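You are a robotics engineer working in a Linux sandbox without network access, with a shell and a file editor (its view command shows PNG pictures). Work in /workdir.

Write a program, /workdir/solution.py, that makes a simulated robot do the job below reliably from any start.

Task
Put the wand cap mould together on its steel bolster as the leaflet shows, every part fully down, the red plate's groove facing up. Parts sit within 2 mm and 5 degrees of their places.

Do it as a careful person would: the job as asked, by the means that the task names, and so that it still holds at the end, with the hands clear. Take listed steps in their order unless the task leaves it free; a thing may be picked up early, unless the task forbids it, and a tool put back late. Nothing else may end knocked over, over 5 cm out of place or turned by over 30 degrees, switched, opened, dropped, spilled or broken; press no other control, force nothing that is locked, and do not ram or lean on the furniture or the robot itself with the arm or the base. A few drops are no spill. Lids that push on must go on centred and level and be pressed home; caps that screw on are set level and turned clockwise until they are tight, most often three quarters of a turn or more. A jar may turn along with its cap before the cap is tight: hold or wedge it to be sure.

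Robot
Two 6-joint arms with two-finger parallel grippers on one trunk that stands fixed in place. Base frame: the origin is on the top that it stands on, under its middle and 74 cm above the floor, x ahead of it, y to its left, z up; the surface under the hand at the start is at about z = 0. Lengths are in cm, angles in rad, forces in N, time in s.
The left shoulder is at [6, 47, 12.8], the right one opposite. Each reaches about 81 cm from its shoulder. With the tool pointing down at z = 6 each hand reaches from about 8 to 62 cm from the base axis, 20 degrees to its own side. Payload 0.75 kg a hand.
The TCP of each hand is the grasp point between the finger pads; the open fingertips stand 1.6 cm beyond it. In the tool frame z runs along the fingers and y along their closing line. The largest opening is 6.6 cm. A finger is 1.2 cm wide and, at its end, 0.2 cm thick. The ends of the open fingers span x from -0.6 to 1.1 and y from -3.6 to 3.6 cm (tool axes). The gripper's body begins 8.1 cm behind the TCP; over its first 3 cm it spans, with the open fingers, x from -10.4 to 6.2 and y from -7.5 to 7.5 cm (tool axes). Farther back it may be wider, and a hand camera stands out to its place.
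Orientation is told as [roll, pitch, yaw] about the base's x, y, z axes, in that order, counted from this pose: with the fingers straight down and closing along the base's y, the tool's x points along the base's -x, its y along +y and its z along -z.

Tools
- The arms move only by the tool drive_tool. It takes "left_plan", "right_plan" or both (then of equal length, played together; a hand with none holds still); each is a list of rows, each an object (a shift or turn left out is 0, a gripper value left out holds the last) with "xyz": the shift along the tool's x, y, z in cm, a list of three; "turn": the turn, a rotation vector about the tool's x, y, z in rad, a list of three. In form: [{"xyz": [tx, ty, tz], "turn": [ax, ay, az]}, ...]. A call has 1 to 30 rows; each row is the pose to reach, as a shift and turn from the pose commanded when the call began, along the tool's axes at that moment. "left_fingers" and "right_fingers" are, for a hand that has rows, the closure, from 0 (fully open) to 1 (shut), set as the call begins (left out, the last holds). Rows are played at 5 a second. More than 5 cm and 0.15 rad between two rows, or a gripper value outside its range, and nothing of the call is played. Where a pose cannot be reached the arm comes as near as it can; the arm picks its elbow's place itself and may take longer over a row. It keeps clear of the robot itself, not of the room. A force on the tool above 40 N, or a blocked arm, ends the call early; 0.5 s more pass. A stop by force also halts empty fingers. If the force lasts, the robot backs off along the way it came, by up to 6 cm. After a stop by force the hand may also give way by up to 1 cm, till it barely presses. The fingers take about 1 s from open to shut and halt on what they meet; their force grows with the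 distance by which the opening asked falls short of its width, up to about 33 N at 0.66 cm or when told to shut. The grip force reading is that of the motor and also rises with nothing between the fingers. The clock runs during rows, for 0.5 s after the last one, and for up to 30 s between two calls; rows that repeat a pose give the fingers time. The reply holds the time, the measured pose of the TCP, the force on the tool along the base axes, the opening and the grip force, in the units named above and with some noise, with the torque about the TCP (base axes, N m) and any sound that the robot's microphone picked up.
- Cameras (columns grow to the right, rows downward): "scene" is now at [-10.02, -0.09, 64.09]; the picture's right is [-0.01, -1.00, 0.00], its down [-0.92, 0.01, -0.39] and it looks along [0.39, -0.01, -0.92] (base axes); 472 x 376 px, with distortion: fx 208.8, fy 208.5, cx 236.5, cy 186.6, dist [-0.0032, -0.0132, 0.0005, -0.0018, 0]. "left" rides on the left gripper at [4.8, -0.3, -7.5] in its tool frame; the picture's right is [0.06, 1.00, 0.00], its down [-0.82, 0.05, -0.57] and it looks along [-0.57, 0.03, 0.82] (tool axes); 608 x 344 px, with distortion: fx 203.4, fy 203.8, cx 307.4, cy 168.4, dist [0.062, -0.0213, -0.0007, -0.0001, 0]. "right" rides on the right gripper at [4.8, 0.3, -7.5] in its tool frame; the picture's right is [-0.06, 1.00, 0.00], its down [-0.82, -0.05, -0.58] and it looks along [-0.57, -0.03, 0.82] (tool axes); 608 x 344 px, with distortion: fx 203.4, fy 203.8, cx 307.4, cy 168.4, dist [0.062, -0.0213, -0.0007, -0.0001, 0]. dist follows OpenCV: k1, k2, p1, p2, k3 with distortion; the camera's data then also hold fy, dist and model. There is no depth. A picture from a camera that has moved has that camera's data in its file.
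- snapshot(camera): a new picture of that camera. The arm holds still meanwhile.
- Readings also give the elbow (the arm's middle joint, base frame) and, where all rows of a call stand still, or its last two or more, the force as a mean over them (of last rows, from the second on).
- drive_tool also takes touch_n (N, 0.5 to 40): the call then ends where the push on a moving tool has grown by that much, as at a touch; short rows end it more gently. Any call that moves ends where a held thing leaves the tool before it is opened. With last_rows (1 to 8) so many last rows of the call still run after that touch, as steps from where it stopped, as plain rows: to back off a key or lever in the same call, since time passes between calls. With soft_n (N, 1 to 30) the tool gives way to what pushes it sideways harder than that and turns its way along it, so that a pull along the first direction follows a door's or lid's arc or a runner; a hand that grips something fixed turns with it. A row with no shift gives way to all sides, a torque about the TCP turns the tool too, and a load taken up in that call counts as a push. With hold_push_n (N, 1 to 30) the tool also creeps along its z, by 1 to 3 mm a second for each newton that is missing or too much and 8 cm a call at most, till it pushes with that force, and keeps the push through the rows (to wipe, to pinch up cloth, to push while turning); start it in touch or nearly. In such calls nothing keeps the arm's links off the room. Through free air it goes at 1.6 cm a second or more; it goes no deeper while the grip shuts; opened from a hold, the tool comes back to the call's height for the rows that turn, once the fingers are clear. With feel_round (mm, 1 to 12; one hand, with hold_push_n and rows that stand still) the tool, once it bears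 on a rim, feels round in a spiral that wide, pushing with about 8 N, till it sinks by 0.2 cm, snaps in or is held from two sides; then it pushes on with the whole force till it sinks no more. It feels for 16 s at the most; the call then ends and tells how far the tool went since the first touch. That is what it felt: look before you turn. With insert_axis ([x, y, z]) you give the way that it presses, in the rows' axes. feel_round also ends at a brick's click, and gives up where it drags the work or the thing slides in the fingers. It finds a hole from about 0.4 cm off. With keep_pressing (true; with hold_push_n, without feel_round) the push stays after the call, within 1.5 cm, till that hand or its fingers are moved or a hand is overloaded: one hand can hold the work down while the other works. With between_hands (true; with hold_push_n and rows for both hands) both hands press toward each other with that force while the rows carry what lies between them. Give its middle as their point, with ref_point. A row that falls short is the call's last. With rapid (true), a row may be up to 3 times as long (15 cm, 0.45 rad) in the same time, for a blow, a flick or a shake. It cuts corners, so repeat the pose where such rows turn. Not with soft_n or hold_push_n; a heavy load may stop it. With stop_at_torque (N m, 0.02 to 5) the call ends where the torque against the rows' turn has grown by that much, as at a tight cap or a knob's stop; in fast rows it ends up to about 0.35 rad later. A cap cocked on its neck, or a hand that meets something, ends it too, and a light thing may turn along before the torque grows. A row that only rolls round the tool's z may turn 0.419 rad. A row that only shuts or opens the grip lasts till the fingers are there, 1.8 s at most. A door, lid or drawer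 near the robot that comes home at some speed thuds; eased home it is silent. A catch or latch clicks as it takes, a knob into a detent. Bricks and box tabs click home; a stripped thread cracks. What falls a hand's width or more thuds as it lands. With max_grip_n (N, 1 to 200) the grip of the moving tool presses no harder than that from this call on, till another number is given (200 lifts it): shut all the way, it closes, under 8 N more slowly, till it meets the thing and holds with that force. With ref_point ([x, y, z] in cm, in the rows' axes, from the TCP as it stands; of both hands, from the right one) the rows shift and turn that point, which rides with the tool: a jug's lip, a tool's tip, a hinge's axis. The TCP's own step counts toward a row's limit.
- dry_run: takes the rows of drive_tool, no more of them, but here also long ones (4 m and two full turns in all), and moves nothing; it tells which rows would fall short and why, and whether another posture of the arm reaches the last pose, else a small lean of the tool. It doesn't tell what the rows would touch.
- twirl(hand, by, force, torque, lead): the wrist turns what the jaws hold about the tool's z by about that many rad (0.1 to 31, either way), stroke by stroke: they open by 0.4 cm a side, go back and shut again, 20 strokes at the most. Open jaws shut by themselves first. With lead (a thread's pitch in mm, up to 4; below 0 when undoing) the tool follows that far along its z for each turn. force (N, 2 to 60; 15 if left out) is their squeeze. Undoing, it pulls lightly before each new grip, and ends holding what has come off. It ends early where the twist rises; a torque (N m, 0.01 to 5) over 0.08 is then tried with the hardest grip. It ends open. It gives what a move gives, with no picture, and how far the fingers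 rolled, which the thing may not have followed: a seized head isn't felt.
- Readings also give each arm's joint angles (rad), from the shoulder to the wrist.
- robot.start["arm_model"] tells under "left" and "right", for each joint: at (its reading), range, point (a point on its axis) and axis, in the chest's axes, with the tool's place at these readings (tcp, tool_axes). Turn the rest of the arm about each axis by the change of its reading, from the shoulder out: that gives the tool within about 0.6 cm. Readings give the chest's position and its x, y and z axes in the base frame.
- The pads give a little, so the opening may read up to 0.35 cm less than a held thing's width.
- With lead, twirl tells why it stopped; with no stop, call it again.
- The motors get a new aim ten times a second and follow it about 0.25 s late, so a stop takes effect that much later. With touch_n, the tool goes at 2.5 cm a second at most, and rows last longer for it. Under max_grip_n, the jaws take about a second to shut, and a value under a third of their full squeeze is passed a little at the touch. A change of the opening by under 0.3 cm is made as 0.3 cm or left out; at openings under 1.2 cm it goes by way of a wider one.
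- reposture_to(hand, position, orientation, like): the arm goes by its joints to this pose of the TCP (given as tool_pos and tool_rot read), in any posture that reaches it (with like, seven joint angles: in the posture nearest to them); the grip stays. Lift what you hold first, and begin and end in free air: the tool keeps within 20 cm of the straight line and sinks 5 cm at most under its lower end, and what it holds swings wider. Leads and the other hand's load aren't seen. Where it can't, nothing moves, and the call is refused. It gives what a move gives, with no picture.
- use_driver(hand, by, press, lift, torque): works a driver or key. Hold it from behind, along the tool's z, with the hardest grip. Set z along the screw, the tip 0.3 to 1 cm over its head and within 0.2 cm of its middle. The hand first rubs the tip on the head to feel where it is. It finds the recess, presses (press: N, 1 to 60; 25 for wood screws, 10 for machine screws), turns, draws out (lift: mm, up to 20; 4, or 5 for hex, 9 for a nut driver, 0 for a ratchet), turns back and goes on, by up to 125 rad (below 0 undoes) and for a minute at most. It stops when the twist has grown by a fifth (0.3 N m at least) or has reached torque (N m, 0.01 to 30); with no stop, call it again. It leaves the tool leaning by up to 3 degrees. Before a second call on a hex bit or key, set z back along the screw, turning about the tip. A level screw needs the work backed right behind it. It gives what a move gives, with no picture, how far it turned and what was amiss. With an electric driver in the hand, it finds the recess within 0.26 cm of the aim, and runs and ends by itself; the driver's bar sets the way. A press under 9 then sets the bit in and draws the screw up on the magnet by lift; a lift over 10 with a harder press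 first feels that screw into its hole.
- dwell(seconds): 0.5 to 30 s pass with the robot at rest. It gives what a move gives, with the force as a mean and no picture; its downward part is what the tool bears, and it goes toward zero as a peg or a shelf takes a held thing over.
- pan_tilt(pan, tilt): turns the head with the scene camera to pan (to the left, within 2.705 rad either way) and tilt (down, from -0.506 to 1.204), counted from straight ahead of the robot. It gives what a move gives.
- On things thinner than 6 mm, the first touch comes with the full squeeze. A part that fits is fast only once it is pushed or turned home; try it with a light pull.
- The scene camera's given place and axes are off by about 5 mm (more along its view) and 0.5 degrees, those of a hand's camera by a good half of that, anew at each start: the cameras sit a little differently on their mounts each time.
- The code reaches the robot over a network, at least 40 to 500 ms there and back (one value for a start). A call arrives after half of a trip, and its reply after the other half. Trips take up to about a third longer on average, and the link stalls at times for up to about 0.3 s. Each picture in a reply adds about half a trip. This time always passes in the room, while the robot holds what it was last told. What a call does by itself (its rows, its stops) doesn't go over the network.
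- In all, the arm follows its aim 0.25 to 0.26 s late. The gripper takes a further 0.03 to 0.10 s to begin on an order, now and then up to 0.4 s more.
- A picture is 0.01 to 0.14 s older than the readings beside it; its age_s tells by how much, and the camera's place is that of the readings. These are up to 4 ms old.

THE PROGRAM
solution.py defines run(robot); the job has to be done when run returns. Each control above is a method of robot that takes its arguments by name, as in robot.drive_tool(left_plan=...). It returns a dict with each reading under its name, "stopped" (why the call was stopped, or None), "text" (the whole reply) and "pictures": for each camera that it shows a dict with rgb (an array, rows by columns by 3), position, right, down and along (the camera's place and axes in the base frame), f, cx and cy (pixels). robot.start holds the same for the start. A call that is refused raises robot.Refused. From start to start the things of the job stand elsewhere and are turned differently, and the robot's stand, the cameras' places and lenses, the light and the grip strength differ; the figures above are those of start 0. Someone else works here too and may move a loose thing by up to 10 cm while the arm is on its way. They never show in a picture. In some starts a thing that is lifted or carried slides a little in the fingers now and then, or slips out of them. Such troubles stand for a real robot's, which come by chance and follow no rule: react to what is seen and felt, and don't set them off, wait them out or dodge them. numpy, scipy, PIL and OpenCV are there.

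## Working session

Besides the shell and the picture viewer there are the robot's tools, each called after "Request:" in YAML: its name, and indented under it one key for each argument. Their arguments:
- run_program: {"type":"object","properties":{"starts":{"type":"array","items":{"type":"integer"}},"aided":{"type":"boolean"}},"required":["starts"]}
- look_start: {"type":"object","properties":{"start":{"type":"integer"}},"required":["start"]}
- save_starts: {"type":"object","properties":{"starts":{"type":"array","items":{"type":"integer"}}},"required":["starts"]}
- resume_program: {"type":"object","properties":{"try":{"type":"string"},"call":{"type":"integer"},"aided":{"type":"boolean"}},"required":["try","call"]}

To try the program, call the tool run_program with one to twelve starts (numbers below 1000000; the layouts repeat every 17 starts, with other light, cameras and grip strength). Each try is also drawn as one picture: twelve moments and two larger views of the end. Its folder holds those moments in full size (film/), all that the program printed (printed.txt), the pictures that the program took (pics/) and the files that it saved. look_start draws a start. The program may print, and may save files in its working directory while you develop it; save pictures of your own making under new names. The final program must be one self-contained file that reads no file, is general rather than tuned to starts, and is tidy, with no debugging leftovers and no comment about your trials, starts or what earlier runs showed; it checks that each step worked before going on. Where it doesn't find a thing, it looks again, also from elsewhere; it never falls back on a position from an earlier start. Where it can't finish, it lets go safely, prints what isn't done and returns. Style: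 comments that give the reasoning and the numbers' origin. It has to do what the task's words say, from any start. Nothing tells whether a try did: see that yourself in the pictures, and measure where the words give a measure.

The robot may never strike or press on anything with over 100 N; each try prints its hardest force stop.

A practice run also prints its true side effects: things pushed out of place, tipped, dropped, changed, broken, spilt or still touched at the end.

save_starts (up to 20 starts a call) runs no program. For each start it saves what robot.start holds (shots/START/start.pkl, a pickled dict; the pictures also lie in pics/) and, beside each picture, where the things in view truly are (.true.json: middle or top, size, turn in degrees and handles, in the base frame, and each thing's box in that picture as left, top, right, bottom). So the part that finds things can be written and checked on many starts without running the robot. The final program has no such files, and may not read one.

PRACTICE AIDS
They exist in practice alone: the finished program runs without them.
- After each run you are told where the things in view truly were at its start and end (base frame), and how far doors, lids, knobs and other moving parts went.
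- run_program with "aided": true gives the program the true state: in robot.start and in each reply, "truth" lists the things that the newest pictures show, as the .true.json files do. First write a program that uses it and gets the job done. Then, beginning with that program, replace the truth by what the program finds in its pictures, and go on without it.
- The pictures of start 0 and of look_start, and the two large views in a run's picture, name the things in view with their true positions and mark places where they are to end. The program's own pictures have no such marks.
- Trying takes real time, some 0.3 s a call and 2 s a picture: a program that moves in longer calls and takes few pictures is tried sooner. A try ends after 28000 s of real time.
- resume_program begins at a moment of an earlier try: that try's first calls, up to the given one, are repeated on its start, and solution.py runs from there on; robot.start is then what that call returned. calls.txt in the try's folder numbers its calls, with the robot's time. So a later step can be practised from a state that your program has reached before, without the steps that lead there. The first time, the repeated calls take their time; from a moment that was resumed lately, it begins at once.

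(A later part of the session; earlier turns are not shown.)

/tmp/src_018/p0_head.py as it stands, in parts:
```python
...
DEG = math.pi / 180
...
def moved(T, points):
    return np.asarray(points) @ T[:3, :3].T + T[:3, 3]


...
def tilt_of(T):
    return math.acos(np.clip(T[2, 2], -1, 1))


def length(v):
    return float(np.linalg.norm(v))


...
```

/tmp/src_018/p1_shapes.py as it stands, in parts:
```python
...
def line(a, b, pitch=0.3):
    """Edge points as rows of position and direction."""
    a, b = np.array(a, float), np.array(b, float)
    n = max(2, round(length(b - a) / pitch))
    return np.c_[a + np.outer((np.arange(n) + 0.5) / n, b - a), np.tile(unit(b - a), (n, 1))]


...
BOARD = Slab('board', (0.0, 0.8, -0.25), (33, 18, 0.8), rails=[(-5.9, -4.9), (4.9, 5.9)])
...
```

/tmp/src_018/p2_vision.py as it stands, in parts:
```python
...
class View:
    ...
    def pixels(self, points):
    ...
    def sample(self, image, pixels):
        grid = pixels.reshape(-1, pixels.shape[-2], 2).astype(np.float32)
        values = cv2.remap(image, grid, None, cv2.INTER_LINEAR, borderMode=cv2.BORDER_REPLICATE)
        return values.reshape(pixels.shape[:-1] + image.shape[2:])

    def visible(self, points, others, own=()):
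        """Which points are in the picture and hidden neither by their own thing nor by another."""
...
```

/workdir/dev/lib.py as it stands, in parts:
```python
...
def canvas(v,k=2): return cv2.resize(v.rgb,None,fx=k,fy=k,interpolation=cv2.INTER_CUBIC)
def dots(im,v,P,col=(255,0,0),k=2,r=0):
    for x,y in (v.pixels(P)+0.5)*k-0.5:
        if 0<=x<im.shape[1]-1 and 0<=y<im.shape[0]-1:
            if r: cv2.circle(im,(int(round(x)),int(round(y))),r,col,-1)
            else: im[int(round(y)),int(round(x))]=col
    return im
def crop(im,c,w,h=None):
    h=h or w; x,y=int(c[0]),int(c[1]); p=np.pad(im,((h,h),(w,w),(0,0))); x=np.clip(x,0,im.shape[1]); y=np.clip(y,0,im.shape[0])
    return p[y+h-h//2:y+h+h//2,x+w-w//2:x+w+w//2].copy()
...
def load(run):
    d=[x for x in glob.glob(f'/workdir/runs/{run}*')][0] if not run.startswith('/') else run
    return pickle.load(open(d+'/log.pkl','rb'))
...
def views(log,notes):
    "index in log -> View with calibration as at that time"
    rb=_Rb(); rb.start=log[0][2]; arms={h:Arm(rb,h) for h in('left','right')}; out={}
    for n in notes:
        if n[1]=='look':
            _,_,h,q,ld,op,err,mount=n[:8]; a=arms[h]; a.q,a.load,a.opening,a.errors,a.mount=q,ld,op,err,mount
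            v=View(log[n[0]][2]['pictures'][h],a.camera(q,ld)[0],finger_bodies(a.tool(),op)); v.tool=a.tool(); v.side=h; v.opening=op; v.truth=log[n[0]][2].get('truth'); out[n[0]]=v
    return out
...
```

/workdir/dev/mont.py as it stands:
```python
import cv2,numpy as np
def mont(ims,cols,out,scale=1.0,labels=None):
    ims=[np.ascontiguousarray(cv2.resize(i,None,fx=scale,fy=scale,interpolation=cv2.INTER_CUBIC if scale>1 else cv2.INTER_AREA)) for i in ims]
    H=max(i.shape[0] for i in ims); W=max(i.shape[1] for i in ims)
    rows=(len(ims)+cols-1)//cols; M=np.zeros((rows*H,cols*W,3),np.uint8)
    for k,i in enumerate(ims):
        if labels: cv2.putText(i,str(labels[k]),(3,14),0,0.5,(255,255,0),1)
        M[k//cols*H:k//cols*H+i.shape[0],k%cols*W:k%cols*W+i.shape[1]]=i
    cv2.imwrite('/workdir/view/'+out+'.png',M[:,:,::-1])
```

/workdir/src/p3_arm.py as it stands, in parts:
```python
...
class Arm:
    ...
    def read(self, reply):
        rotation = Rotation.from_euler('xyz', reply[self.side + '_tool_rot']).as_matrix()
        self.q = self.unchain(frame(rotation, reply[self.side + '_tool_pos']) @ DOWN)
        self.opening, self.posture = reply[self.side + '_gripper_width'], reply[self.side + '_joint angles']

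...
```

Request:
run_program:
  starts: [36,37,38,40,42,43,45,47,48,49,50]
  aided: true

```text
start 36: the program ran to its end; ended at 1623 s after 981 calls; force stops 0; side effects: none; picture: runs/019_start36/film.png
truly, at the start (base frame, cm): mould bolster middle [29.2, 1.1, 1.2], turned -87.0 degrees; gold stripper plate middle [33.3, 36.1, 2.1], turned -5.0 degrees; silver cavity plate middle [31.9, 19.2, 2.7], turned -5.0 degrees; red runner plate middle [34.0, 44.6, 2.1], turned -5.0 degrees; blue top plate middle [32.6, 27.7, 2.3], turned -5.0 degrees; core pin middle [23.8, -44.1, 2.3], turned -151.0 degrees; core pin middle [43.0, -25.9, 2.3], turned 47.0 degrees; core pin middle [21.9, -24.0, 2.3], turned 101.0 degrees; core pin middle [14.0, -23.3, 2.3], turned -28.0 degrees; guide pillar middle [36.8, -14.5, 4.1], turned -90.0 degrees; guide bush middle [36.8, -24.9, 1.7], turned -90.0 degrees; guide pillar middle [36.8, -19.7, 4.1], turned -90.0 degrees; guide bush middle [39.8, 0.8, 1.1], turned -119.0 degrees; sprue bush middle [24.5, -35.6, 1.4], turned -176.0 degrees; locating ring middle [42.8, -35.0, 0.6], turned -80.0 degrees; core rack middle [33.8, -25.3, 0.7], turned -90.0 degrees
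truly, at the end (base frame, cm): mould bolster middle [29.2, 1.1, 1.2], turned -87.0 degrees; gold stripper plate middle [29.2, 1.2, 2.9], turned 93.0 degrees; silver cavity plate middle [29.2, 1.2, 4.5], turned 93.0 degrees; red runner plate middle [29.2, 1.2, 6.1], turned 93.0 degrees; blue top plate middle [29.2, 1.2, 7.3], turned 93.0 degrees; guide pillar middle [28.9, 7.9, 4.3], turned 98.0 degrees; guide pillar middle [29.6, -5.6, 4.3], turned -116.0 degrees; sprue bush middle [29.2, 1.2, 8.1], turned 71.0 degrees; locating ring middle [29.2, 1.2, 8.6], turned -16.0 degrees; blue hose plug middle [47.1, 50.2, 0.7], turned 180.0 degrees; plate board middle [32.9, 31.9, 0.8], turned -95.0 degrees; black hose plug middle [47.1, -45.7, 0.7], turned 0.0 degrees; blue hose plug middle [51.5, 50.2, 0.7], turned -180.0 degrees; blue air hose middle [49.3, 39.1, 0.4]; black hose plug middle [51.5, -45.7, 0.7], turned 0.0 degrees; blue hose plug middle [55.6, 50.2, 0.7], turned 180.0 degrees
silver plate: the silver plate is not where it was
The mould is assembled.
real 2041 s, cpu 193 s

start 37: the program ran to its end; ended at 2034 s after 1139 calls; force stops 0; side effects: none; picture: runs/019_start37/film.png
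truly, at the start (base frame, cm): mould bolster middle [31.1, 2.5, 1.2], turned -114.0 degrees; gold stripper plate middle [33.9, 36.1, 2.1], turned -3.0 degrees; silver cavity plate middle [33.0, 19.2, 2.7], turned -3.0 degrees; red runner plate middle [34.3, 44.6, 2.1], turned -3.0 degrees; blue top plate middle [33.4, 27.6, 2.3], turned -3.0 degrees; core pin middle [44.2, -38.1, 2.3], turned 23.0 degrees; core pin middle [54.2, -22.8, 2.3], turned 13.0 degrees; core pin middle [16.8, -33.6, 2.3], turned -94.0 degrees; core pin middle [21.4, -23.5, 2.3], turned -18.0 degrees; guide pillar middle [36.8, -14.5, 4.1], turned -90.0 degrees; guide bush middle [36.8, -24.9, 1.7], turned -90.0 degrees; guide pillar middle [36.8, -19.7, 4.1], turned -90.0 degrees; guide bush middle [44.6, -23.4, 1.1], turned 92.0 degrees; sprue bush middle [11.0, -28.6, 1.4], turned 8.0 degrees; locating ring middle [38.6, -45.9, 0.6], turned 119.0 degrees; core rack middle [33.8, -25.3, 0.7], turned -90.0 degrees
truly, at the end (base frame, cm): mould bolster middle [31.1, 2.4, 1.2], turned -114.0 degrees; gold stripper plate middle [31.1, 2.4, 2.9], turned 66.0 degrees; silver cavity plate middle [31.0, 2.4, 4.5], turned 66.0 degrees; red runner plate middle [31.1, 2.4, 6.1], turned 66.0 degrees; blue top plate middle [31.1, 2.5, 7.3], turned 66.0 degrees; guide pillar middle [33.9, 8.6, 4.3], turned -167.0 degrees; guide pillar middle [28.3, -3.8, 4.3], turned -127.0 degrees; sprue bush middle [31.2, 2.4, 8.1], turned -149.0 degrees; locating ring middle [31.2, 2.4, 8.6], turned 146.0 degrees; blue hose plug middle [47.1, 50.2, 0.7], turned 180.0 degrees; black hose plug middle [47.1, -45.7, 0.7], turned 0.0 degrees; plate board middle [33.6, 31.9, 0.8], turned -93.0 degrees; blue hose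 plug middle [51.5, 50.2, 0.7], turned -180.0 degrees; black hose plug middle [51.5, -45.7, 0.7], turned 0.0 degrees; blue air hose middle [49.3, 39.1, 0.4]; core rack middle [33.8, -25.3, 0.7], turned -90.0 degrees
red plate: the left arm was stopped: stopped in row 9 (left hand): the held thing left the tool; the commanded pose is now the measured one
The mould is assembled.
real 2367 s, cpu 200 s

start 38: the program ran to its end; ended at 2101 s after 1199 calls; force stops 0; side effects: none; picture: runs/019_start38/film.png
truly, at the start (base frame, cm): mould bolster middle [26.8, -2.7, 1.2], turned -90.0 degrees; gold stripper plate middle [29.8, 31.0, 2.1], turned 0.0 degrees; silver cavity plate middle [15.3, -11.3, 1.1], turned -100.0 degrees; red runner plate middle [29.8, 39.5, 2.1], turned 0.0 degrees; blue top plate middle [29.8, 22.5, 2.3], turned 0.0 degrees; core pin middle [37.1, 0.0, 2.3], turned 38.0 degrees; core pin middle [22.0, -14.8, 2.3], turned 50.0 degrees; core pin middle [20.4, -27.7, 2.3], turned -35.0 degrees; core pin middle [5.9, -30.3, 2.3], turned -51.0 degrees; guide pillar middle [31.8, -19.5, 4.1], turned -90.0 degrees; guide bush middle [31.8, -29.9, 1.7], turned -90.0 degrees; guide pillar middle [31.8, -24.7, 4.1], turned -90.0 degrees; guide bush middle [39.8, -30.0, 1.1], turned -44.0 degrees; sprue bush middle [13.6, -30.3, 1.4], turned -178.0 degrees; locating ring middle [21.5, -48.1, 0.6], turned -41.0 degrees; mould leaflet middle [54.9, 0.2, 13.3], turned -82.0 degrees
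truly, at the end (base frame, cm): mould bolster middle [26.8, -2.7, 1.2], turned -90.0 degrees; gold stripper plate middle [26.8, -2.7, 2.9], turned 90.0 degrees; silver cavity plate middle [26.8, -2.7, 4.5], turned 90.0 degrees; red runner plate middle [26.8, -2.7, 6.1], turned 90.0 degrees; blue top plate middle [26.8, -2.7, 7.3], turned 90.0 degrees; guide pillar middle [26.8, 4.1, 4.3], turned 134.0 degrees; guide pillar middle [26.8, -9.5, 4.3], turned -61.0 degrees; sprue bush middle [26.7, -2.7, 8.1], turned 92.0 degrees; locating ring middle [26.7, -2.7, 8.6], turned 49.0 degrees; black hose plug middle [42.1, -50.7, 0.7], turned 0.0 degrees; blue hose plug middle [42.1, 45.2, 0.7], turned 180.0 degrees; black hose plug middle [46.5, -50.7, 0.7], turned 0.0 degrees; blue hose plug middle [46.5, 45.2, 0.7], turned -180.0 degrees; core rack middle [28.8, -30.3, 0.7], turned -90.0 degrees; black air hose middle [44.3, -39.5, 0.4]; black hose plug middle [50.6, -50.7, 0.7], turned 0.0 degrees
The mould is assembled.
real 2443 s, cpu 241 s

start 40: the program ran to its end; ended at 1288 s after 748 calls; force stops 0; side effects: none; picture: runs/019_start40/film.png
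truly, at the start (base frame, cm): mould bolster middle [31.8, 2.5, 1.2], turned -72.0 degrees; gold stripper plate middle [34.8, 35.9, 2.1], turned 0.0 degrees; silver cavity plate middle [34.8, 18.9, 2.7], turned 0.0 degrees; red runner plate middle [34.8, 44.4, 2.1], turned 0.0 degrees; blue top plate middle [34.8, 27.4, 2.3], turned 0.0 degrees; core pin middle [42.5, -8.1, 2.3], turned -170.0 degrees; core pin middle [41.6, -42.9, 2.3], turned 121.0 degrees; core pin middle [15.9, -22.3, 2.3], turned -127.0 degrees; core pin middle [15.9, -32.7, 2.3], turned -112.0 degrees; guide pillar middle [36.8, -14.5, 4.1], turned -90.0 degrees; guide bush middle [36.8, -24.9, 1.7], turned -90.0 degrees; guide pillar middle [36.8, -19.7, 4.1], turned -90.0 degrees; guide bush middle [16.0, -2.3, 1.1], turned -93.0 degrees; sprue bush middle [21.8, -22.1, 1.4], turned 19.0 degrees; locating ring middle [45.9, -31.4, 1.0], turned 108.0 degrees; core rack middle [33.8, -25.3, 0.7], turned -90.0 degrees
truly, at the end (base frame, cm): mould bolster middle [31.8, 2.5, 1.2], turned -72.0 degrees; gold stripper plate middle [34.8, 35.9, 2.1], turned 0.0 degrees; silver cavity plate middle [34.8, 18.9, 2.7], turned 0.0 degrees; red runner plate middle [34.8, 44.4, 2.1], turned 0.0 degrees; blue top plate middle [34.8, 27.4, 2.3], turned 0.0 degrees; core pin middle [30.6, 6.2, 3.1], turned -67.0 degrees; core pin middle [33.0, -1.2, 3.1], turned 33.0 degrees; core pin middle [31.4, 3.7, 3.1], turned 110.0 degrees; core pin middle [32.2, 1.3, 3.1], turned 115.0 degrees; guide pillar middle [29.7, 9.0, 4.3], turned 78.0 degrees; guide bush middle [36.8, -24.9, 1.7], turned -90.0 degrees; guide pillar middle [33.9, -3.9, 4.3], turned -163.0 degrees; guide bush middle [16.0, -2.3,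 1.1], turned -93.0 degrees; sprue bush middle [21.8, -22.1, 1.4], turned 19.0 degrees; locating ring middle [45.9, -31.4, 1.0], turned 108.0 degrees; black hose plug middle [47.1, -45.7, 0.7], turned 0.0 degrees
gold plate: the gold plate cannot be gripped as it lies
gold plate: the gold plate cannot be gripped as it lies
gold plate: the gold plate cannot be gripped as it lies
gold plate: the gold plate cannot be gripped as it lies
gold plate: the gold plate cannot be gripped as it lies
gold plate: the gold plate cannot be gripped as it lies
gold plate: the gold plate cannot be gripped as it lies
gold plate: the gold plate cannot be gripped as it lies
gold plate: the gold plate cannot be gripped as it lies
gold plate: the gold plate cannot be gripped as it lies
Not done: gold plate, silver plate, guide bush, guide bush, red plate, blue plate, sprue bush, locating ring
real 1430 s, cpu 179 s

start 42: the program ran to its end; ended at 1602 s after 934 calls; force stops 0; side effects: none; picture: runs/019_start42/film.png
truly, at the start (base frame, cm): mould bolster middle [31.8, 0.4, 1.2], turned -88.0 degrees; gold stripper plate middle [34.8, 36.0, 2.1], turned 0.0 degrees; silver cavity plate middle [34.8, 19.0, 2.7], turned 0.0 degrees; red runner plate middle [34.8, 44.5, 2.1], turned 0.0 degrees; blue top plate middle [34.8, 27.5, 2.3], turned 0.0 degrees; core pin middle [17.6, -2.9, 2.3], turned 161.0 degrees; core pin middle [45.6, -18.9, 2.3], turned -92.0 degrees; core pin middle [7.8, -22.9, 2.3], turned -63.0 degrees; core pin middle [6.3, -30.5, 2.3], turned -66.0 degrees; guide pillar middle [36.8, -14.5, 4.1], turned -90.0 degrees; guide bush middle [36.8, -24.9, 1.7], turned -90.0 degrees; guide pillar middle [36.8, -19.7, 4.1], turned -90.0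 degrees; guide bush middle [29.7, -47.3, 1.1], turned 42.0 degrees; sprue bush middle [12.7, -20.9, 1.4], turned -65.0 degrees; locating ring middle [40.8, -31.7, 1.7], turned -168.0 degrees; core rack middle [33.8, -25.3, 0.7], turned -90.0 degrees
truly, at the end (base frame, cm): mould bolster middle [31.8, 0.4, 1.2], turned -88.0 degrees; gold stripper plate middle [31.9, 0.4, 2.9], turned 92.0 degrees; silver cavity plate middle [31.9, 0.4, 4.5], turned 92.0 degrees; red runner plate middle [31.9, 0.5, 6.1], turned 92.0 degrees; blue top plate middle [34.8, 27.5, 2.3], turned 0.0 degrees; guide pillar middle [31.7, 7.2, 4.3], turned 77.0 degrees; guide pillar middle [32.1, -6.4, 4.3], turned -13.0 degrees; sprue bush middle [12.7, -20.9, 1.4], turned -65.0 degrees; locating ring middle [40.8, -31.7, 1.7], turned -168.0 degrees; blue hose plug middle [47.1, 50.2, 0.7], turned 180.0 degrees; plate board middle [34.8, 31.7, 0.8], turned -90.0 degrees; blue hose plug middle [51.5, 50.2, 0.7], turned -180.0 degrees; black hose plug middle [47.1, -45.7, 0.7], turned 0.0 degrees; blue air hose middle [49.3, 39.1, 0.4]; blue hose plug middle [55.6, 50.2, 0.7], turned 180.0 degrees; black hose plug middle [51.5, -45.7, 0.7], turned 0.0 degrees
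red plate: the red plate shows no groove on top
red plate: the red plate shows no groove on top
red plate: the red plate shows no groove on top
red plate: the red plate shows no groove on top
red plate: the red plate shows no groove on top
red plate: the red plate shows no groove on top
red plate: the red plate shows no groove on top
red plate: the red plate shows no groove on top
red plate: the red plate shows no groove on top
red plate: the red plate shows no groove on top
Not done: red plate, blue plate, sprue bush, locating ring
real 1852 s, cpu 204 s

start 43: the program ran to its end; ended at 2193 s after 1393 calls; force stops 0; side effects: none; picture: runs/019_start43/film.png
truly, at the start (base frame, cm): mould bolster middle [25.8, 1.6, 1.2], turned -84.0 degrees; gold stripper plate middle [29.8, 36.0, 2.1], turned 0.0 degrees; silver cavity plate middle [36.8, 9.2, 2.0], turned 95.0 degrees; red runner plate middle [29.8, 44.5, 2.1], turned 0.0 degrees; blue top plate middle [29.8, 27.5, 2.3], turned 0.0 degrees; core pin middle [47.7, -24.3, 2.3], turned 153.0 degrees; core pin middle [41.0, -20.4, 2.3], turned 170.0 degrees; core pin middle [10.6, -23.8, 2.3], turned -70.0 degrees; core pin middle [20.2, -22.0, 2.3], turned 116.0 degrees; guide pillar middle [31.8, -14.5, 4.1], turned -90.0 degrees; guide bush middle [31.8, -24.9, 1.7], turned -90.0 degrees; guide pillar middle [31.8, -19.7, 4.1], turned -90.0 degrees; guide bush middle [25.7, -43.8, 1.1], turned -21.0 degrees; sprue bush middle [14.5, -32.4, 1.4], turned -44.0 degrees; locating ring middle [35.3, -40.2, 1.5], turned 158.0 degrees; mould leaflet middle [55.6, 0.5, 13.3], turned -86.0 degrees
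truly, at the end (base frame, cm): mould bolster middle [25.7, 1.6, 1.2], turned -84.0 degrees; gold stripper plate middle [25.7, 1.6, 2.9], turned 96.0 degrees; silver cavity plate middle [25.6, 1.5, 4.5], turned 96.0 degrees; red runner plate middle [25.6, 1.5, 6.1], turned 96.0 degrees; blue top plate middle [25.6, 1.5, 7.3], turned 96.0 degrees; guide pillar middle [24.9, 8.3, 4.3], turned 142.0 degrees; guide pillar middle [26.4, -5.2, 4.3], turned -55.0 degrees; sprue bush middle [25.6, 1.4, 8.1], turned -161.0 degrees; locating ring middle [25.6, 1.4, 8.6], turned -53.0 degrees; blue hose plug middle [42.1, 50.2, 0.7], turned 180.0 degrees; black hose plug middle [42.1, -45.7, 0.7], turned 0.0 degrees; blue hose plug middle [46.5, 50.2, 0.7], turned -180.0 degrees; plate board middle [29.8, 31.7, 0.8], turned -90.0 degrees; black hose plug middle [46.5, -45.7, 0.7], turned 0.0 degrees; blue air hose middle [44.3, 39.0, 0.4]; blue hose plug middle [50.6, 50.2, 0.7], turned 180.0 degrees
The mould is assembled.
real 2810 s, cpu 206 s

start 45: the program ran to its end; ended at 1755 s after 975 calls; force stops 0; side effects: none; picture: runs/019_start45/film.png
truly, at the start (base frame, cm): mould bolster middle [29.4, -7.9, 1.2], turned -86.0 degrees; gold stripper plate middle [34.8, 26.0, 2.1], turned 0.0 degrees; silver cavity plate middle [34.8, 9.0, 2.7], turned 0.0 degrees; red runner plate middle [34.8, 34.5, 2.1], turned 0.0 degrees; blue top plate middle [34.8, 17.5, 2.3], turned 0.0 degrees; core pin middle [31.0, -53.9, 2.3], turned -179.0 degrees; core pin middle [45.7, -33.6, 0.9], turned 93.0 degrees; core pin middle [16.6, -33.0, 2.3], turned -73.0 degrees; core pin middle [20.9, -41.0, 2.3], turned -66.0 degrees; guide pillar middle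 [36.6, -23.1, 4.1], turned -90.0 degrees; guide bush middle [36.6, -33.5, 1.7], turned -90.0 degrees; guide pillar middle [36.6, -28.3, 4.1], turned -90.0 degrees; guide bush middle [14.3, -11.4, 1.1], turned 108.0 degrees; sprue bush middle [22.2, -32.9, 1.4], turned 7.0 degrees; locating ring middle [40.7, -44.4, 1.7], turned -112.0 degrees; mould leaflet middle [58.6, -5.1, 13.3], turned -89.0 degrees
truly, at the end (base frame, cm): mould bolster middle [29.4, -7.9, 1.2], turned -86.0 degrees; gold stripper plate middle [29.4, -7.9, 2.9], turned 94.0 degrees; silver cavity plate middle [29.3, -8.0, 4.5], turned -86.0 degrees; red runner plate middle [29.3, -8.0, 6.1], turned 94.0 degrees; blue top plate middle [29.3, -7.9, 7.3], turned 94.0 degrees; guide pillar middle [28.8, -1.1, 4.3], turned -177.0 degrees; guide pillar middle [29.8, -14.7, 4.3], turned -72.0 degrees; sprue bush middle [29.3, -7.9, 8.1], turned 27.0 degrees; locating ring middle [29.3, -7.9, 8.6], turned -55.0 degrees; black hose plug middle [47.1, -55.7, 0.7], turned 0.0 degrees; core rack middle [33.6, -34.0, 0.7], turned -90.0 degrees; black hose plug middle [51.5, -55.7, 0.7], turned 0.0 degrees; black air hose middle [49.3, -44.5, 0.4]; blue hose plug middle [47.1, 40.2, 0.7], turned 180.0 degrees; black hose plug middle [55.6, -55.7, 0.7], turned 0.0 degrees; blue hose plug middle [51.5, 40.2, 0.7], turned -180.0 degrees
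The mould is assembled.
real 2034 s, cpu 197 s

start 47: the program ran to its end; ended at 1965 s after 998 calls; force stops 0; side effects: none; picture: runs/019_start47/film.png
truly, at the start (base frame, cm): mould bolster middle [23.0, 7.9, 1.2], turned -85.0 degrees; gold stripper plate middle [25.3, 41.2, 2.1], turned -3.0 degrees; silver cavity plate middle [24.5, 24.2, 2.7], turned -3.0 degrees; red runner plate middle [25.7, 49.7, 2.1], turned -3.0 degrees; blue top plate middle [24.9, 32.7, 2.3], turned -3.0 degrees; core pin middle [31.3, 8.5, 2.3], turned 49.0 degrees; core pin middle [10.8, 16.2, 2.3], turned -87.0 degrees; core pin middle [6.8, -28.1, 2.3], turned -82.0 degrees; core pin middle [1.6, -19.9, 2.3], turned 9.0 degrees; guide pillar middle [26.8, -9.5, 4.1], turned -90.0 degrees; guide bush middle [26.8, -19.9, 1.7], turned -90.0 degrees; guide pillar middle [26.8, -14.7, 4.1], turned -90.0 degrees; guide bush middle [18.5, -38.7, 1.1], turned 133.0 degrees; sprue bush middle [13.0, -20.0, 1.4], turned 37.0 degrees; locating ring middle [22.7, -25.9, 2.0], turned 113.0 degrees; mould leaflet middle [48.2, 7.3, 13.3], turned -85.0 degrees
truly, at the end (base frame, cm): mould bolster middle [22.9, 7.9, 1.2], turned -85.0 degrees; gold stripper plate middle [22.9, 8.0, 2.9], turned 95.0 degrees; silver cavity plate middle [22.9, 8.1, 4.5], turned 95.0 degrees; red runner plate middle [22.9, 8.0, 6.1], turned 95.0 degrees; blue top plate middle [22.8, 8.0, 7.3], turned 95.0 degrees; guide pillar middle [22.3, 14.8, 4.3], turned 132.0 degrees; guide pillar middle [23.5, 1.2, 4.3], turned -175.0 degrees; sprue bush middle [22.8, 8.0, 8.1], turned -59.0 degrees; locating ring middle [22.8, 7.9, 8.6], turned 87.0 degrees; blue hose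 plug middle [37.1, 55.2, 0.7], turned 180.0 degrees; blue hose plug middle [41.5, 55.2, 0.7], turned -180.0 degrees; black hose plug middle [37.1, -40.7, 0.7], turned 0.0 degrees; plate board middle [25.1, 37.0, 0.8], turned -93.0 degrees; blue air hose middle [39.3, 44.0, 0.4]; blue hose plug middle [45.6, 55.2, 0.7], turned 180.0 degrees; black hose plug middle [41.5, -40.7, 0.7], turned 0.0 degrees
The mould is assembled.
real 2404 s, cpu 194 s

start 48: the program ran to its end; ended at 1394 s after 732 calls; force stops 0; side effects: none; picture: runs/019_start48/film.png
truly, at the start (base frame, cm): mould bolster middle [30.5, 2.5, 1.2], turned -88.0 degrees; gold stripper plate middle [33.4, 36.1, 2.1], turned 0.0 degrees; silver cavity plate middle [33.5, 19.1, 2.7], turned 0.0 degrees; red runner plate middle [33.4, 44.6, 2.1], turned 0.0 degrees; blue top plate middle [33.5, 27.6, 2.3], turned 0.0 degrees; core pin middle [13.8, -1.5, 2.3], turned -139.0 degrees; core pin middle [22.6, -5.7, 2.3], turned 144.0 degrees; core pin middle [21.2, -22.8, 2.3], turned 101.0 degrees; core pin middle [22.2, -29.8, 2.3], turned -4.0 degrees; guide pillar middle [36.8, -14.5, 4.1], turned -90.0 degrees; guide bush middle [36.8, -24.9, 1.7], turned -90.0 degrees; guide pillar middle [36.8, -19.7, 4.1], turned -90.0 degrees; guide bush middle [46.1, -21.2, 1.1], turned -84.0 degrees; sprue bush middle [14.9, -30.2, 1.4], turned 41.0 degrees; locating ring middle [45.7, -34.0, 1.0], turned -106.0 degrees; core rack middle [33.8, -25.3, 0.7], turned -90.0 degrees
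truly, at the end (base frame, cm): mould bolster middle [30.5, 2.5, 1.2], turned -88.0 degrees; gold stripper plate middle [33.4, 36.1, 2.1], turned 0.0 degrees; silver cavity plate middle [33.5, 19.1, 2.7], turned 0.0 degrees; red runner plate middle [33.4, 44.6, 2.1], turned 0.0 degrees; blue top plate middle [33.5, 27.6, 2.3], turned 0.0 degrees; core pin middle [30.4, 3.8, 3.1], turned -49.0 degrees; core pin middle [30.3, 6.4, 3.1], turned 27.0 degrees; core pin middle [30.5, 1.2, 3.1], turned -30.0 degrees; core pin middle [30.6, -1.4, 3.1], turned -141.0 degrees; guide pillar middle [30.2, 9.3, 4.3], turned 77.0 degrees; guide bush middle [36.8, -24.9, 1.7], turned -90.0 degrees; guide pillar middle [30.7, -4.3, 4.3], turned -148.0 degrees; guide bush middle [46.1, -21.2, 1.1], turned -84.0 degrees; sprue bush middle [14.9, -30.2, 1.4], turned 41.0 degrees; locating ring middle [45.7, -34.0, 1.0], turned -106.0 degrees; black hose plug middle [47.1, -45.7, 0.7], turned 0.0 degrees
gold plate: the gold plate cannot be gripped as it lies
gold plate: the gold plate cannot be gripped as it lies
gold plate: the gold plate cannot be gripped as it lies
gold plate: the gold plate cannot be gripped as it lies
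gold plate: the gold plate cannot be gripped as it lies
gold plate: the gold plate cannot be gripped as it lies
gold plate: the gold plate cannot be gripped as it lies
gold plate: the gold plate cannot be gripped as it lies
gold plate: the gold plate cannot be gripped as it lies
gold plate: the gold plate cannot be gripped as it lies
Not done: gold plate, silver plate, guide bush, guide bush, red plate, blue plate, sprue bush, locating ring
real 1519 s, cpu 168 s

start 49: the program ran to its end; ended at 1777 s after 978 calls; force stops 0; side effects: none; picture: runs/019_start49/film.png
truly, at the start (base frame, cm): mould bolster middle [29.1, 3.7, 1.2], turned -92.0 degrees; gold stripper plate middle [34.8, 36.0, 2.1], turned 0.0 degrees; silver cavity plate middle [41.3, 10.2, 2.0], turned 94.0 degrees; red runner plate middle [34.8, 44.5, 2.1], turned 0.0 degrees; blue top plate middle [34.8, 27.5, 2.3], turned 0.0 degrees; core pin middle [35.9, -44.0, 2.3], turned -177.0 degrees; core pin middle [44.1, -5.5, 2.3], turned 115.0 degrees; core pin middle [23.4, -31.6, 2.3], turned -162.0 degrees; core pin middle [15.5, -36.7, 2.3], turned -69.0 degrees; guide pillar middle [36.8, -14.5, 4.1], turned -90.0 degrees; guide bush middle [36.8, -24.9, 1.7], turned -90.0 degrees; guide pillar middle [36.8, -19.7, 4.1], turned -90.0 degrees; guide bush middle [36.5, -5.6, 1.1], turned 93.0 degrees; sprue bush middle [13.0, -30.4, 1.4], turned 130.0 degrees; locating ring middle [35.2, -37.7, 2.0], turned -166.0 degrees; plate board middle [34.8, 31.7, 0.8], turned -90.0 degrees
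truly, at the end (base frame, cm): mould bolster middle [29.1, 3.7, 1.2], turned -92.0 degrees; gold stripper plate middle [29.1, 3.7, 2.9], turned 88.0 degrees; silver cavity plate middle [29.1, 3.6, 4.5], turned 88.0 degrees; red runner plate middle [29.1, 3.7, 6.1], turned 88.0 degrees; blue top plate middle [29.1, 3.7, 7.3], turned 88.0 degrees; guide pillar middle [29.3, 10.5, 4.3], turned 79.0 degrees; guide pillar middle [28.9, -3.1, 4.3], turned -137.0 degrees; sprue bush middle [29.0, 3.7, 8.1], turned -13.0 degrees; locating ring middle [29.0, 3.7, 8.6], turned -50.0 degrees; blue hose plug middle [47.1, 50.2, 0.7], turned 180.0 degrees; black hose plug middle [47.1, -45.7, 0.7], turned 0.0 degrees; plate board middle [34.8, 31.7, 0.8], turned -90.0 degrees; blue hose plug middle [51.5, 50.2, 0.7], turned -180.0 degrees; blue air hose middle [49.3, 39.0, 0.4]; black hose plug middle [51.5, -45.7, 0.7], turned 0.0 degrees; blue hose plug middle [55.6, 50.2, 0.7], turned 180.0 degrees
The mould is assembled.
real 2126 s, cpu 199 s

start 50: the program ran to its end; ended at 2282 s after 1171 calls; force stops 0; side effects: none; picture: runs/019_start50/film.png
truly, at the start (base frame, cm): mould bolster middle [31.8, 2.3, 1.2], turned -90.0 degrees; gold stripper plate middle [34.8, 36.0, 2.1], turned 0.0 degrees; silver cavity plate middle [42.0, 1.8, 1.1], turned -85.0 degrees; red runner plate middle [34.8, 44.5, 2.1], turned 0.0 degrees; blue top plate middle [34.8, 27.5, 2.3], turned 0.0 degrees; core pin middle [27.4, -45.7, 0.9], turned 179.0 degrees; core pin middle [23.8, 11.0, 2.3], turned 60.0 degrees; core pin middle [22.9, -22.0, 2.3], turned 148.0 degrees; core pin middle [16.6, -21.0, 2.3], turned -15.0 degrees; guide pillar middle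 [36.8, -14.5, 4.1], turned -90.0 degrees; guide bush middle [36.8, -24.9, 1.7], turned -90.0 degrees; guide pillar middle [36.8, -19.7, 4.1], turned -90.0 degrees; guide bush middle [44.1, -41.0, 1.1], turned 23.0 degrees; sprue bush middle [11.9, -26.7, 1.4], turned -100.0 degrees; locating ring middle [43.6, -24.8, 0.6], turned -93.0 degrees; core rack middle [33.8, -25.3, 0.7], turned -90.0 degrees
truly, at the end (base frame, cm): mould bolster middle [31.8, 2.3, 1.2], turned -90.0 degrees; gold stripper plate middle [31.8, 2.3, 2.9], turned 90.0 degrees; silver cavity plate middle [31.7, 2.3, 4.5], turned -90.0 degrees; red runner plate middle [31.7, 2.3, 6.1], turned 90.0 degrees; blue top plate middle [31.7, 2.3, 7.3], turned 90.0 degrees; guide pillar middle [31.7, 9.1, 4.3], turned 61.0 degrees; guide pillar middle [31.7, -4.5, 4.3], turned -149.0 degrees; sprue bush middle [31.7, 2.3, 8.1], turned 95.0 degrees; locating ring middle [31.7, 2.3, 8.6], turned -49.0 degrees; black hose plug middle [47.1, -45.7, 0.7], turned 0.0 degrees; blue hose plug middle [47.1, 50.2, 0.7], turned 180.0 degrees; plate board middle [34.8, 31.7, 0.8], turned -90.0 degrees; black hose plug middle [51.5, -45.7, 0.7], turned 0.0 degrees; blue hose plug middle [51.5, 50.2, 0.7], turned -180.0 degrees; core rack middle [33.8, -25.3, 0.7], turned -90.0 degrees; blue air hose middle [49.3, 39.1, 0.4]
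The mould is assembled.
real 2597 s, cpu 198 s
```

```bash
cd /workdir && export OMP_NUM_THREADS=1; python - <<'EOF'
exec(open('/workdir/dev/lib.py').read())
for d in sorted(glob.glob('/workdir/runs/019*')):
    log,notes=load(d); out=[]; sl=[]
    for n in notes:
        if n[1]=='slide': sl.append(n)
        if n[1]=='offset':
            if sl: out.append('~%d(%.2f,l%.2f)>'%(len(sl),length(sl[-1][2]),length(sl[-1][3]))); sl=[]
            out.append('%s[%d,%d]'%(n[2][:2],round(100*n[3][0]),round(100*n[3][1]))+('b[%d,%d]'%(round(100*n[3][2]),round(100*n[3][3])) if n[2][:2]=='lo' else ''))
    print(d[-2:],' '.join(out))
for r in '019_start40','019_start48':
    log,notes=load(r)
    for n in notes:
        if n[1]=='fit' and n[2]=='cal' and n[3] in('gold plate','board','red plate','blue plate') and n[0]<260 and (n[5]>0.7 or n[3]=='gold plate'): print(r[-2:],n[0],n[3],n[4][:3,3].round(2),'t%.1f'%(tilt_of(n[4])/DEG),'%.2f'%n[5])
EOF
```

```text
36 go[-4,4] si[-8,15] ~6(0.02,l0.19)> si[-6,14] ~11(0.01,l0.52)> si[-9,13] ~2(0.02,l0.11)> si[-7,15] si[1,6] re[2,1] bl[12,17] ~12(0.07,l0.13)> bl[-3,18] ~12(0.02,l0.54)> bl[-23,11] ~12(0.03,l0.22)> bl[0,10] bl[2,10] lo[-8,9]b[-5,9] ~12(0.05,l0.48)> lo[-3,-1]b[-10,0]
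37 go[7,2] si[10,9] ~10(0.06,l0.89)> si[5,-13] ~7(0.02,l0.23)> si[11,7] ~11(0.02,l0.52)> si[14,-2] si[0,8] re[12,5] ~12(0.06,l0.60)> re[13,-3] ~2(0.02,l0.10)> re[13,-2] ~8(0.01,l0.19)> re[14,1] bl[15,8] ~12(0.05,l0.65)> bl[11,-10] ~6(0.01,l0.24)> bl[13,2] ~11(0.02,l0.44)> bl[14,-2] bl[4,7] lo[10,12]b[4,9] ~12(0.12,l0.23)> lo[-6,8]b[-5,4]
38 go[6,-2] si[-3,-12] ~12(0.07,l0.62)> si[-2,-11] si[-2,-2] re[8,-4] bl[12,-4] ~5(0.02,l0.22)> bl[13,2] ~12(0.03,l0.24)> bl[13,3] ~3(0.02,l0.11)> bl[7,4] bl[6,4] lo[8,-10]b[9,-6] ~12(0.03,l0.18)> lo[14,-11]b[9,-10] ~7(0.02,l0.23)> lo[1,-4]b[2,-2]
40 
42 go[-5,3] si[-11,11] ~12(0.05,l0.31)> si[-15,5] ~12(0.04,l0.16)> si[-12,10] ~5(0.02,l0.18)> si[-12,10] si[-13,5] ~12(0.03,l0.15)> si[-8,7] re[-7,14] re[-8,11] re[-8,13] re[-8,10] re[-7,13] re[-7,13] re[-8,11] re[-7,13] re[-7,13] re[-7,13]
43 go[-2,-2] si[-3,-11] ~12(0.11,l0.32)> si[-13,-6] ~12(0.05,l0.40)> si[-11,-10] ~12(0.06,l0.68)> si[-2,-12] si[-10,-4] ~12(0.05,l0.43)> si[-7,-11] ~12(0.03,l0.19)> si[-7,-11] ~3(0.02,l0.11)> si[-4,-11] re[-3,-11] ~10(0.02,l0.53)> re[-14,-5] ~12(0.03,l0.20)> re[-8,-11] ~12(0.02,l0.27)> re[-10,-11] bl[-11,-14] ~9(0.02,l0.30)> bl[-15,-11] ~12(0.09,l0.30)> bl[-9,-13] ~12(0.02,l0.43)> bl[-13,-13] bl[-11,-8] ~12(0.04,l0.44)> bl[-10,-14] ~12(0.02,l0.21)> bl[-12,-13] ~12(0.07,l0.15)> bl[-15,-10] lo[-8,-13]b[-10,-7] ~12(0.08,l0.21)> lo[17,-10]b[10,-14] ~12(0.04,l0.40)> lo[12,-12]b[8,-13] ~12(0.02,l0.38)> lo[12,-8]b[8,-12]
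45 go[2,-3] si[17,0] ~5(0.02,l0.30)> si[-10,8] ~7(0.02,l0.53)> si[12,-2] ~5(0.02,l0.22)> si[5,-3] si[-4,2] re[-4,-4] bl[10,3] bl[10,2] lo[16,-3]b[18,0] ~12(0.34,l0.31)> lo[18,-15]b[14,-12] ~6(0.02,l0.41)> lo[-1,2]b[7,-5]
47 go[-4,6] si[10,13] ~7(0.02,l0.41)> si[-16,3] ~12(0.05,l0.34)> si[-14,7] ~12(0.03,l0.31)> si[-14,1] si[-6,0] re[-11,10] ~8(0.01,l0.43)> re[-15,4] ~11(0.02,l0.23)> re[-16,1] ~12(0.02,l0.22)> re[-15,2] bl[-13,5] ~9(0.02,l0.09)> bl[-14,4] ~2(0.02,l0.11)> bl[-10,-1] bl[-5,-4] lo[1,0]b[-3,-4]
48 
49 go[5,-1] si[7,-1] si[6,2] re[10,0] bl[-1,-5] bl[2,-2] lo[16,-16]b[11,-11] ~12(0.14,l0.28)> lo[-14,8]b[-13,3] ~12(0.11,l0.21)> lo[3,11]b[1,4] ~12(0.04,l0.21)> lo[12,13]b[6,7] ~12(0.12,l0.66)> lo[-2,-4]b[2,1]
50 go[0,-4] si[15,-4] ~10(0.06,l0.84)> si[-9,-11] ~9(0.01,l0.20)> si[-4,-13] ~2(0.02,l0.09)> si[-4,-12] si[-2,-3] re[6,-9] bl[11,-8] ~12(0.06,l0.13)> bl[-6,-14] ~2(0.02,l0.10)> bl[-8,-14] ~2(0.01,l0.14)> bl[-4,-14] bl[1,-12] ~10(0.02,l0.45)> bl[-11,-14] ~10(0.02,l0.13)> bl[-3,-13] ~12(0.07,l0.20)> bl[-8,-2] lo[18,-8]b[4,-10] ~5(0.01,l0.42)> lo[-2,-3]b[2,-8]
40 23 blue plate [36.06 27.44  1.72] t1.1 0.90
40 27 blue plate [36.18 27.43  1.67] t0.7 0.89
40 34 board [35.16 31.56  1.25] t4.3 0.87
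40 84 blue plate [35.63 27.19  1.87] t2.3 0.98
40 87 blue plate [35.57 27.08  1.65] t1.2 0.96
40 90 blue plate [35.57 27.07  1.64] t0.7 0.93
40 93 blue plate [35.5  27.    1.87] t1.5 0.96
40 99 blue plate [35.61 27.15  1.62] t1.1 0.91
40 102 blue plate [35.59 27.02  1.62] t0.4 0.98
40 105 blue plate [35.2  27.31  2.24] t2.0 0.82
40 108 blue plate [35.53 27.13  1.54] t0.1 0.94
40 112 blue plate [35.38 27.16  1.87] t0.2 0.93
40 115 blue plate [35.59 27.41  1.83] t0.8 0.95
40 119 blue plate [35.45 27.11  1.56] t1.1 0.94
40 122 blue plate [35.57 27.32  1.81] t1.2 0.96
40 125 blue plate [35.57 27.27  1.87] t1.3 0.98
40 128 blue plate [35.52 27.15  1.63] t1.1 0.95
40 131 blue plate [35.54 27.14  1.63] t0.9 0.97
40 134 blue plate [35.45 27.25  1.71] t0.4 0.93
40 137 blue plate [35.55 27.05  1.51] t1.0 0.97
40 149 blue plate [35.61 27.26  1.73] t0.6 0.95
40 187 blue plate [35.51 27.1   1.59] t0.7 0.96
40 190 blue plate [35.5  27.07  1.39] t0.8 0.97
40 193 blue plate [35.53 27.19  1.73] t0.9 0.94
40 196 blue plate [35.51 27.14  1.61] t0.9 0.93
40 199 blue plate [35.5  27.07  1.48] t2.0 0.98
40 202 blue plate [35.54 27.14  1.55] t0.8 0.94
40 205 blue plate [35.53 27.15  1.72] t1.0 0.94
40 209 blue plate [35.56 27.05  1.59] t2.4 0.94
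40 212 blue plate [35.53 27.09  1.56] t1.4 0.99
40 218 blue plate [35.54 27.13  1.51] t0.5 0.95
40 237 blue plate [35.54 27.09  1.57] t0.2 0.94
40 243 blue plate [35.49 26.98  1.7 ] t0.2 0.90
40 246 blue plate [35.52 27.    1.65] t0.7 0.95
40 249 blue plate [35.56 27.01  1.61] t0.9 1.00
40 253 blue plate [35.58 26.97  1.51] t1.6 0.95
40 256 blue plate [35.54 27.04  1.68] t0.6 0.95
40 259 blue plate [35.53 27.03  1.68] t1.8 0.92
48 23 blue plate [34.35 29.17  1.32] t1.9 0.78
48 27 blue plate [34.2  28.83  1.6 ] t0.8 0.86
48 34 board [33.48 32.59  1.86] t3.8 0.71
```

```bash
cd /workdir && export OMP_NUM_THREADS=1; python - <<'EOF'
exec(open('/workdir/dev/lib.py').read())
ims=[];lab=[]
for r in '019_start40','019_start48':
    log,notes=load(r); V=views(log,notes)
    print([ (n[2],round(n[3],2),n[4][:3,3].round(1).tolist()) for n in notes if n[1]=='scan'])
    n=[n for n in notes if n[1]=='fit' and n[3]=='board' and n[5]>0.7][0]; v=V[n[0]]; im=canvas(v,2); dots(im,v,moved(n[4],BOARD.outline[:,:3]),(255,0,0),2,2); ims.append(cv2.resize(im,(780,441))); lab.append(r)
log,notes=load('019_start42'); V=views(log,notes)
pre=[n for n in notes if n[1]=='fit' and n[2]=='pre' and n[3]=='red plate']
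for n in pre[0],pre[2]:
    v=V[n[0]]; im=canvas(v,3); c=v.pixels(moved(n[4],(0,0,1)))*3; ims.append(crop(im,c,780,441)); lab.append(str(n[0]))
mont(ims,2,'a',1,lab)
def prof(view,pose):
    out=[]
    for y in np.arange(-0.8,0.81,0.1):
        P=moved(pose,line((-3.5,y,1),(3.5,y,1))[:,:3]); out.append(view.sample(view.log,view.pixels(P[view.visible(P,())])[None])[0,:,0].mean())
    return (np.array(out)-np.median(out)).round(2)
for n in pre[:4]: print(n[0],prof(V[n[0]],n[4]))
for d in sorted(glob.glob('/workdir/runs/01[89]*')):
    log,notes=load(d); V=views(log,notes); pre=[n for n in notes if n[1]=='fit' and n[2]=='pre' and n[3]=='red plate']
    print(d[-2:],[prof(V[n[0]],n[4]).min() for n in pre[:8]])
EOF
```

```text
[('leaflet', np.float32(1.18), [55.6, -0.5, 13.5]), ('rack', np.float32(1.57), [34.5, -26.5, 0.0]), ('bolster', np.float32(1.5), [32.0, 2.0, 0.0]), ('red plate', np.float32(1.46), [35.5, 44.5, 0.8]), ('gold plate', np.float32(1.28), [35.5, 36.0, 0.8]), ('blue plate', np.float32(1.51), [35.5, 27.5, 0.8]), ('silver plate', np.float32(1.24), [35.5, 18.5, 0.8]), ('board', np.float32(1.0), [35.0, 31.0, 0.0])]
[('leaflet', np.float32(1.24), [55.6, 4.0, 13.5]), ('rack', np.float32(1.58), [34.5, -26.5, 0.0]), ('bolster', np.float32(1.54), [31.0, 1.5, 0.0]), ('red plate', np.float32(1.47), [34.5, 44.0, 0.8]), ('gold plate', np.float32(1.29), [34.5, 35.5, 0.8]), ('blue plate', np.float32(1.56), [34.5, 27.0, 0.8]), ('silver plate', np.float32(1.34), [34.5, 18.5, 0.8]), ('board', np.float32(0.99), [34.0, 31.0, 0.0])]
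756 [ 0.03  0.02  0.02  0.02  0.02  0.01 -0.06 -0.15 -0.18 -0.15 -0.07 -0.01  0.    0.    0.   -0.   -0.  ]
759 [ 0.03  0.03  0.03  0.03  0.02  0.01 -0.06 -0.15 -0.17 -0.14 -0.06 -0.01  0.    0.    0.   -0.   -0.  ]
770 [ 0.04  0.04  0.04  0.03  0.03  0.03 -0.05 -0.14 -0.16 -0.13 -0.05  0.    0.    0.   -0.   -0.01 -0.01]
809 [ 0.09  0.09  0.08  0.07  0.07  0.05 -0.02 -0.09 -0.12 -0.08 -0.01  0.02  0.01  0.   -0.01 -0.03 -0.05]
34 [np.float32(-0.18), np.float32(-0.15)]
35 [np.float32(-0.17), np.float32(-0.17)]
39 [np.float32(-0.18), np.float32(-0.16)]
41 [np.float32(-0.17), np.float32(-0.16)]
44 [np.float32(-0.18), np.float32(-0.17)]
46 [np.float32(-0.22), np.float32(-0.2)]
36 [np.float32(-0.2), np.float32(-0.18)]
37 [np.float32(-0.18), np.float32(-0.17), np.float32(-0.17), np.float32(-0.16), np.float32(-0.23), np.float32(-0.23), np.float32(-0.23), np.float32(-0.24)]
38 [np.float32(-0.21), np.float32(-0.2)]
40 []
42 [np.float32(-0.18), np.float32(-0.17), np.float32(-0.16), np.float32(-0.12), np.float32(-0.12), np.float32(-0.11), np.float32(-0.1), np.float32(-0.11)]
43 [np.float32(-0.17), np.float32(-0.18), np.float32(-0.12), np.float32(-0.11), np.float32(-0.14), np.float32(-0.16), np.float32(-0.14), np.float32(-0.12)]
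45 [np.float32(-0.2), np.float32(-0.16)]
47 [np.float32(-0.14), np.float32(-0.16), np.float32(-0.15), np.float32(-0.13), np.float32(-0.14), np.float32(-0.12), np.float32(-0.14), np.float32(-0.13)]
48 []
49 [np.float32(-0.15), np.float32(-0.16), np.float32(-0.17), np.float32(-0.14)]
50 [np.float32(-0.16), np.float32(-0.16)]
```

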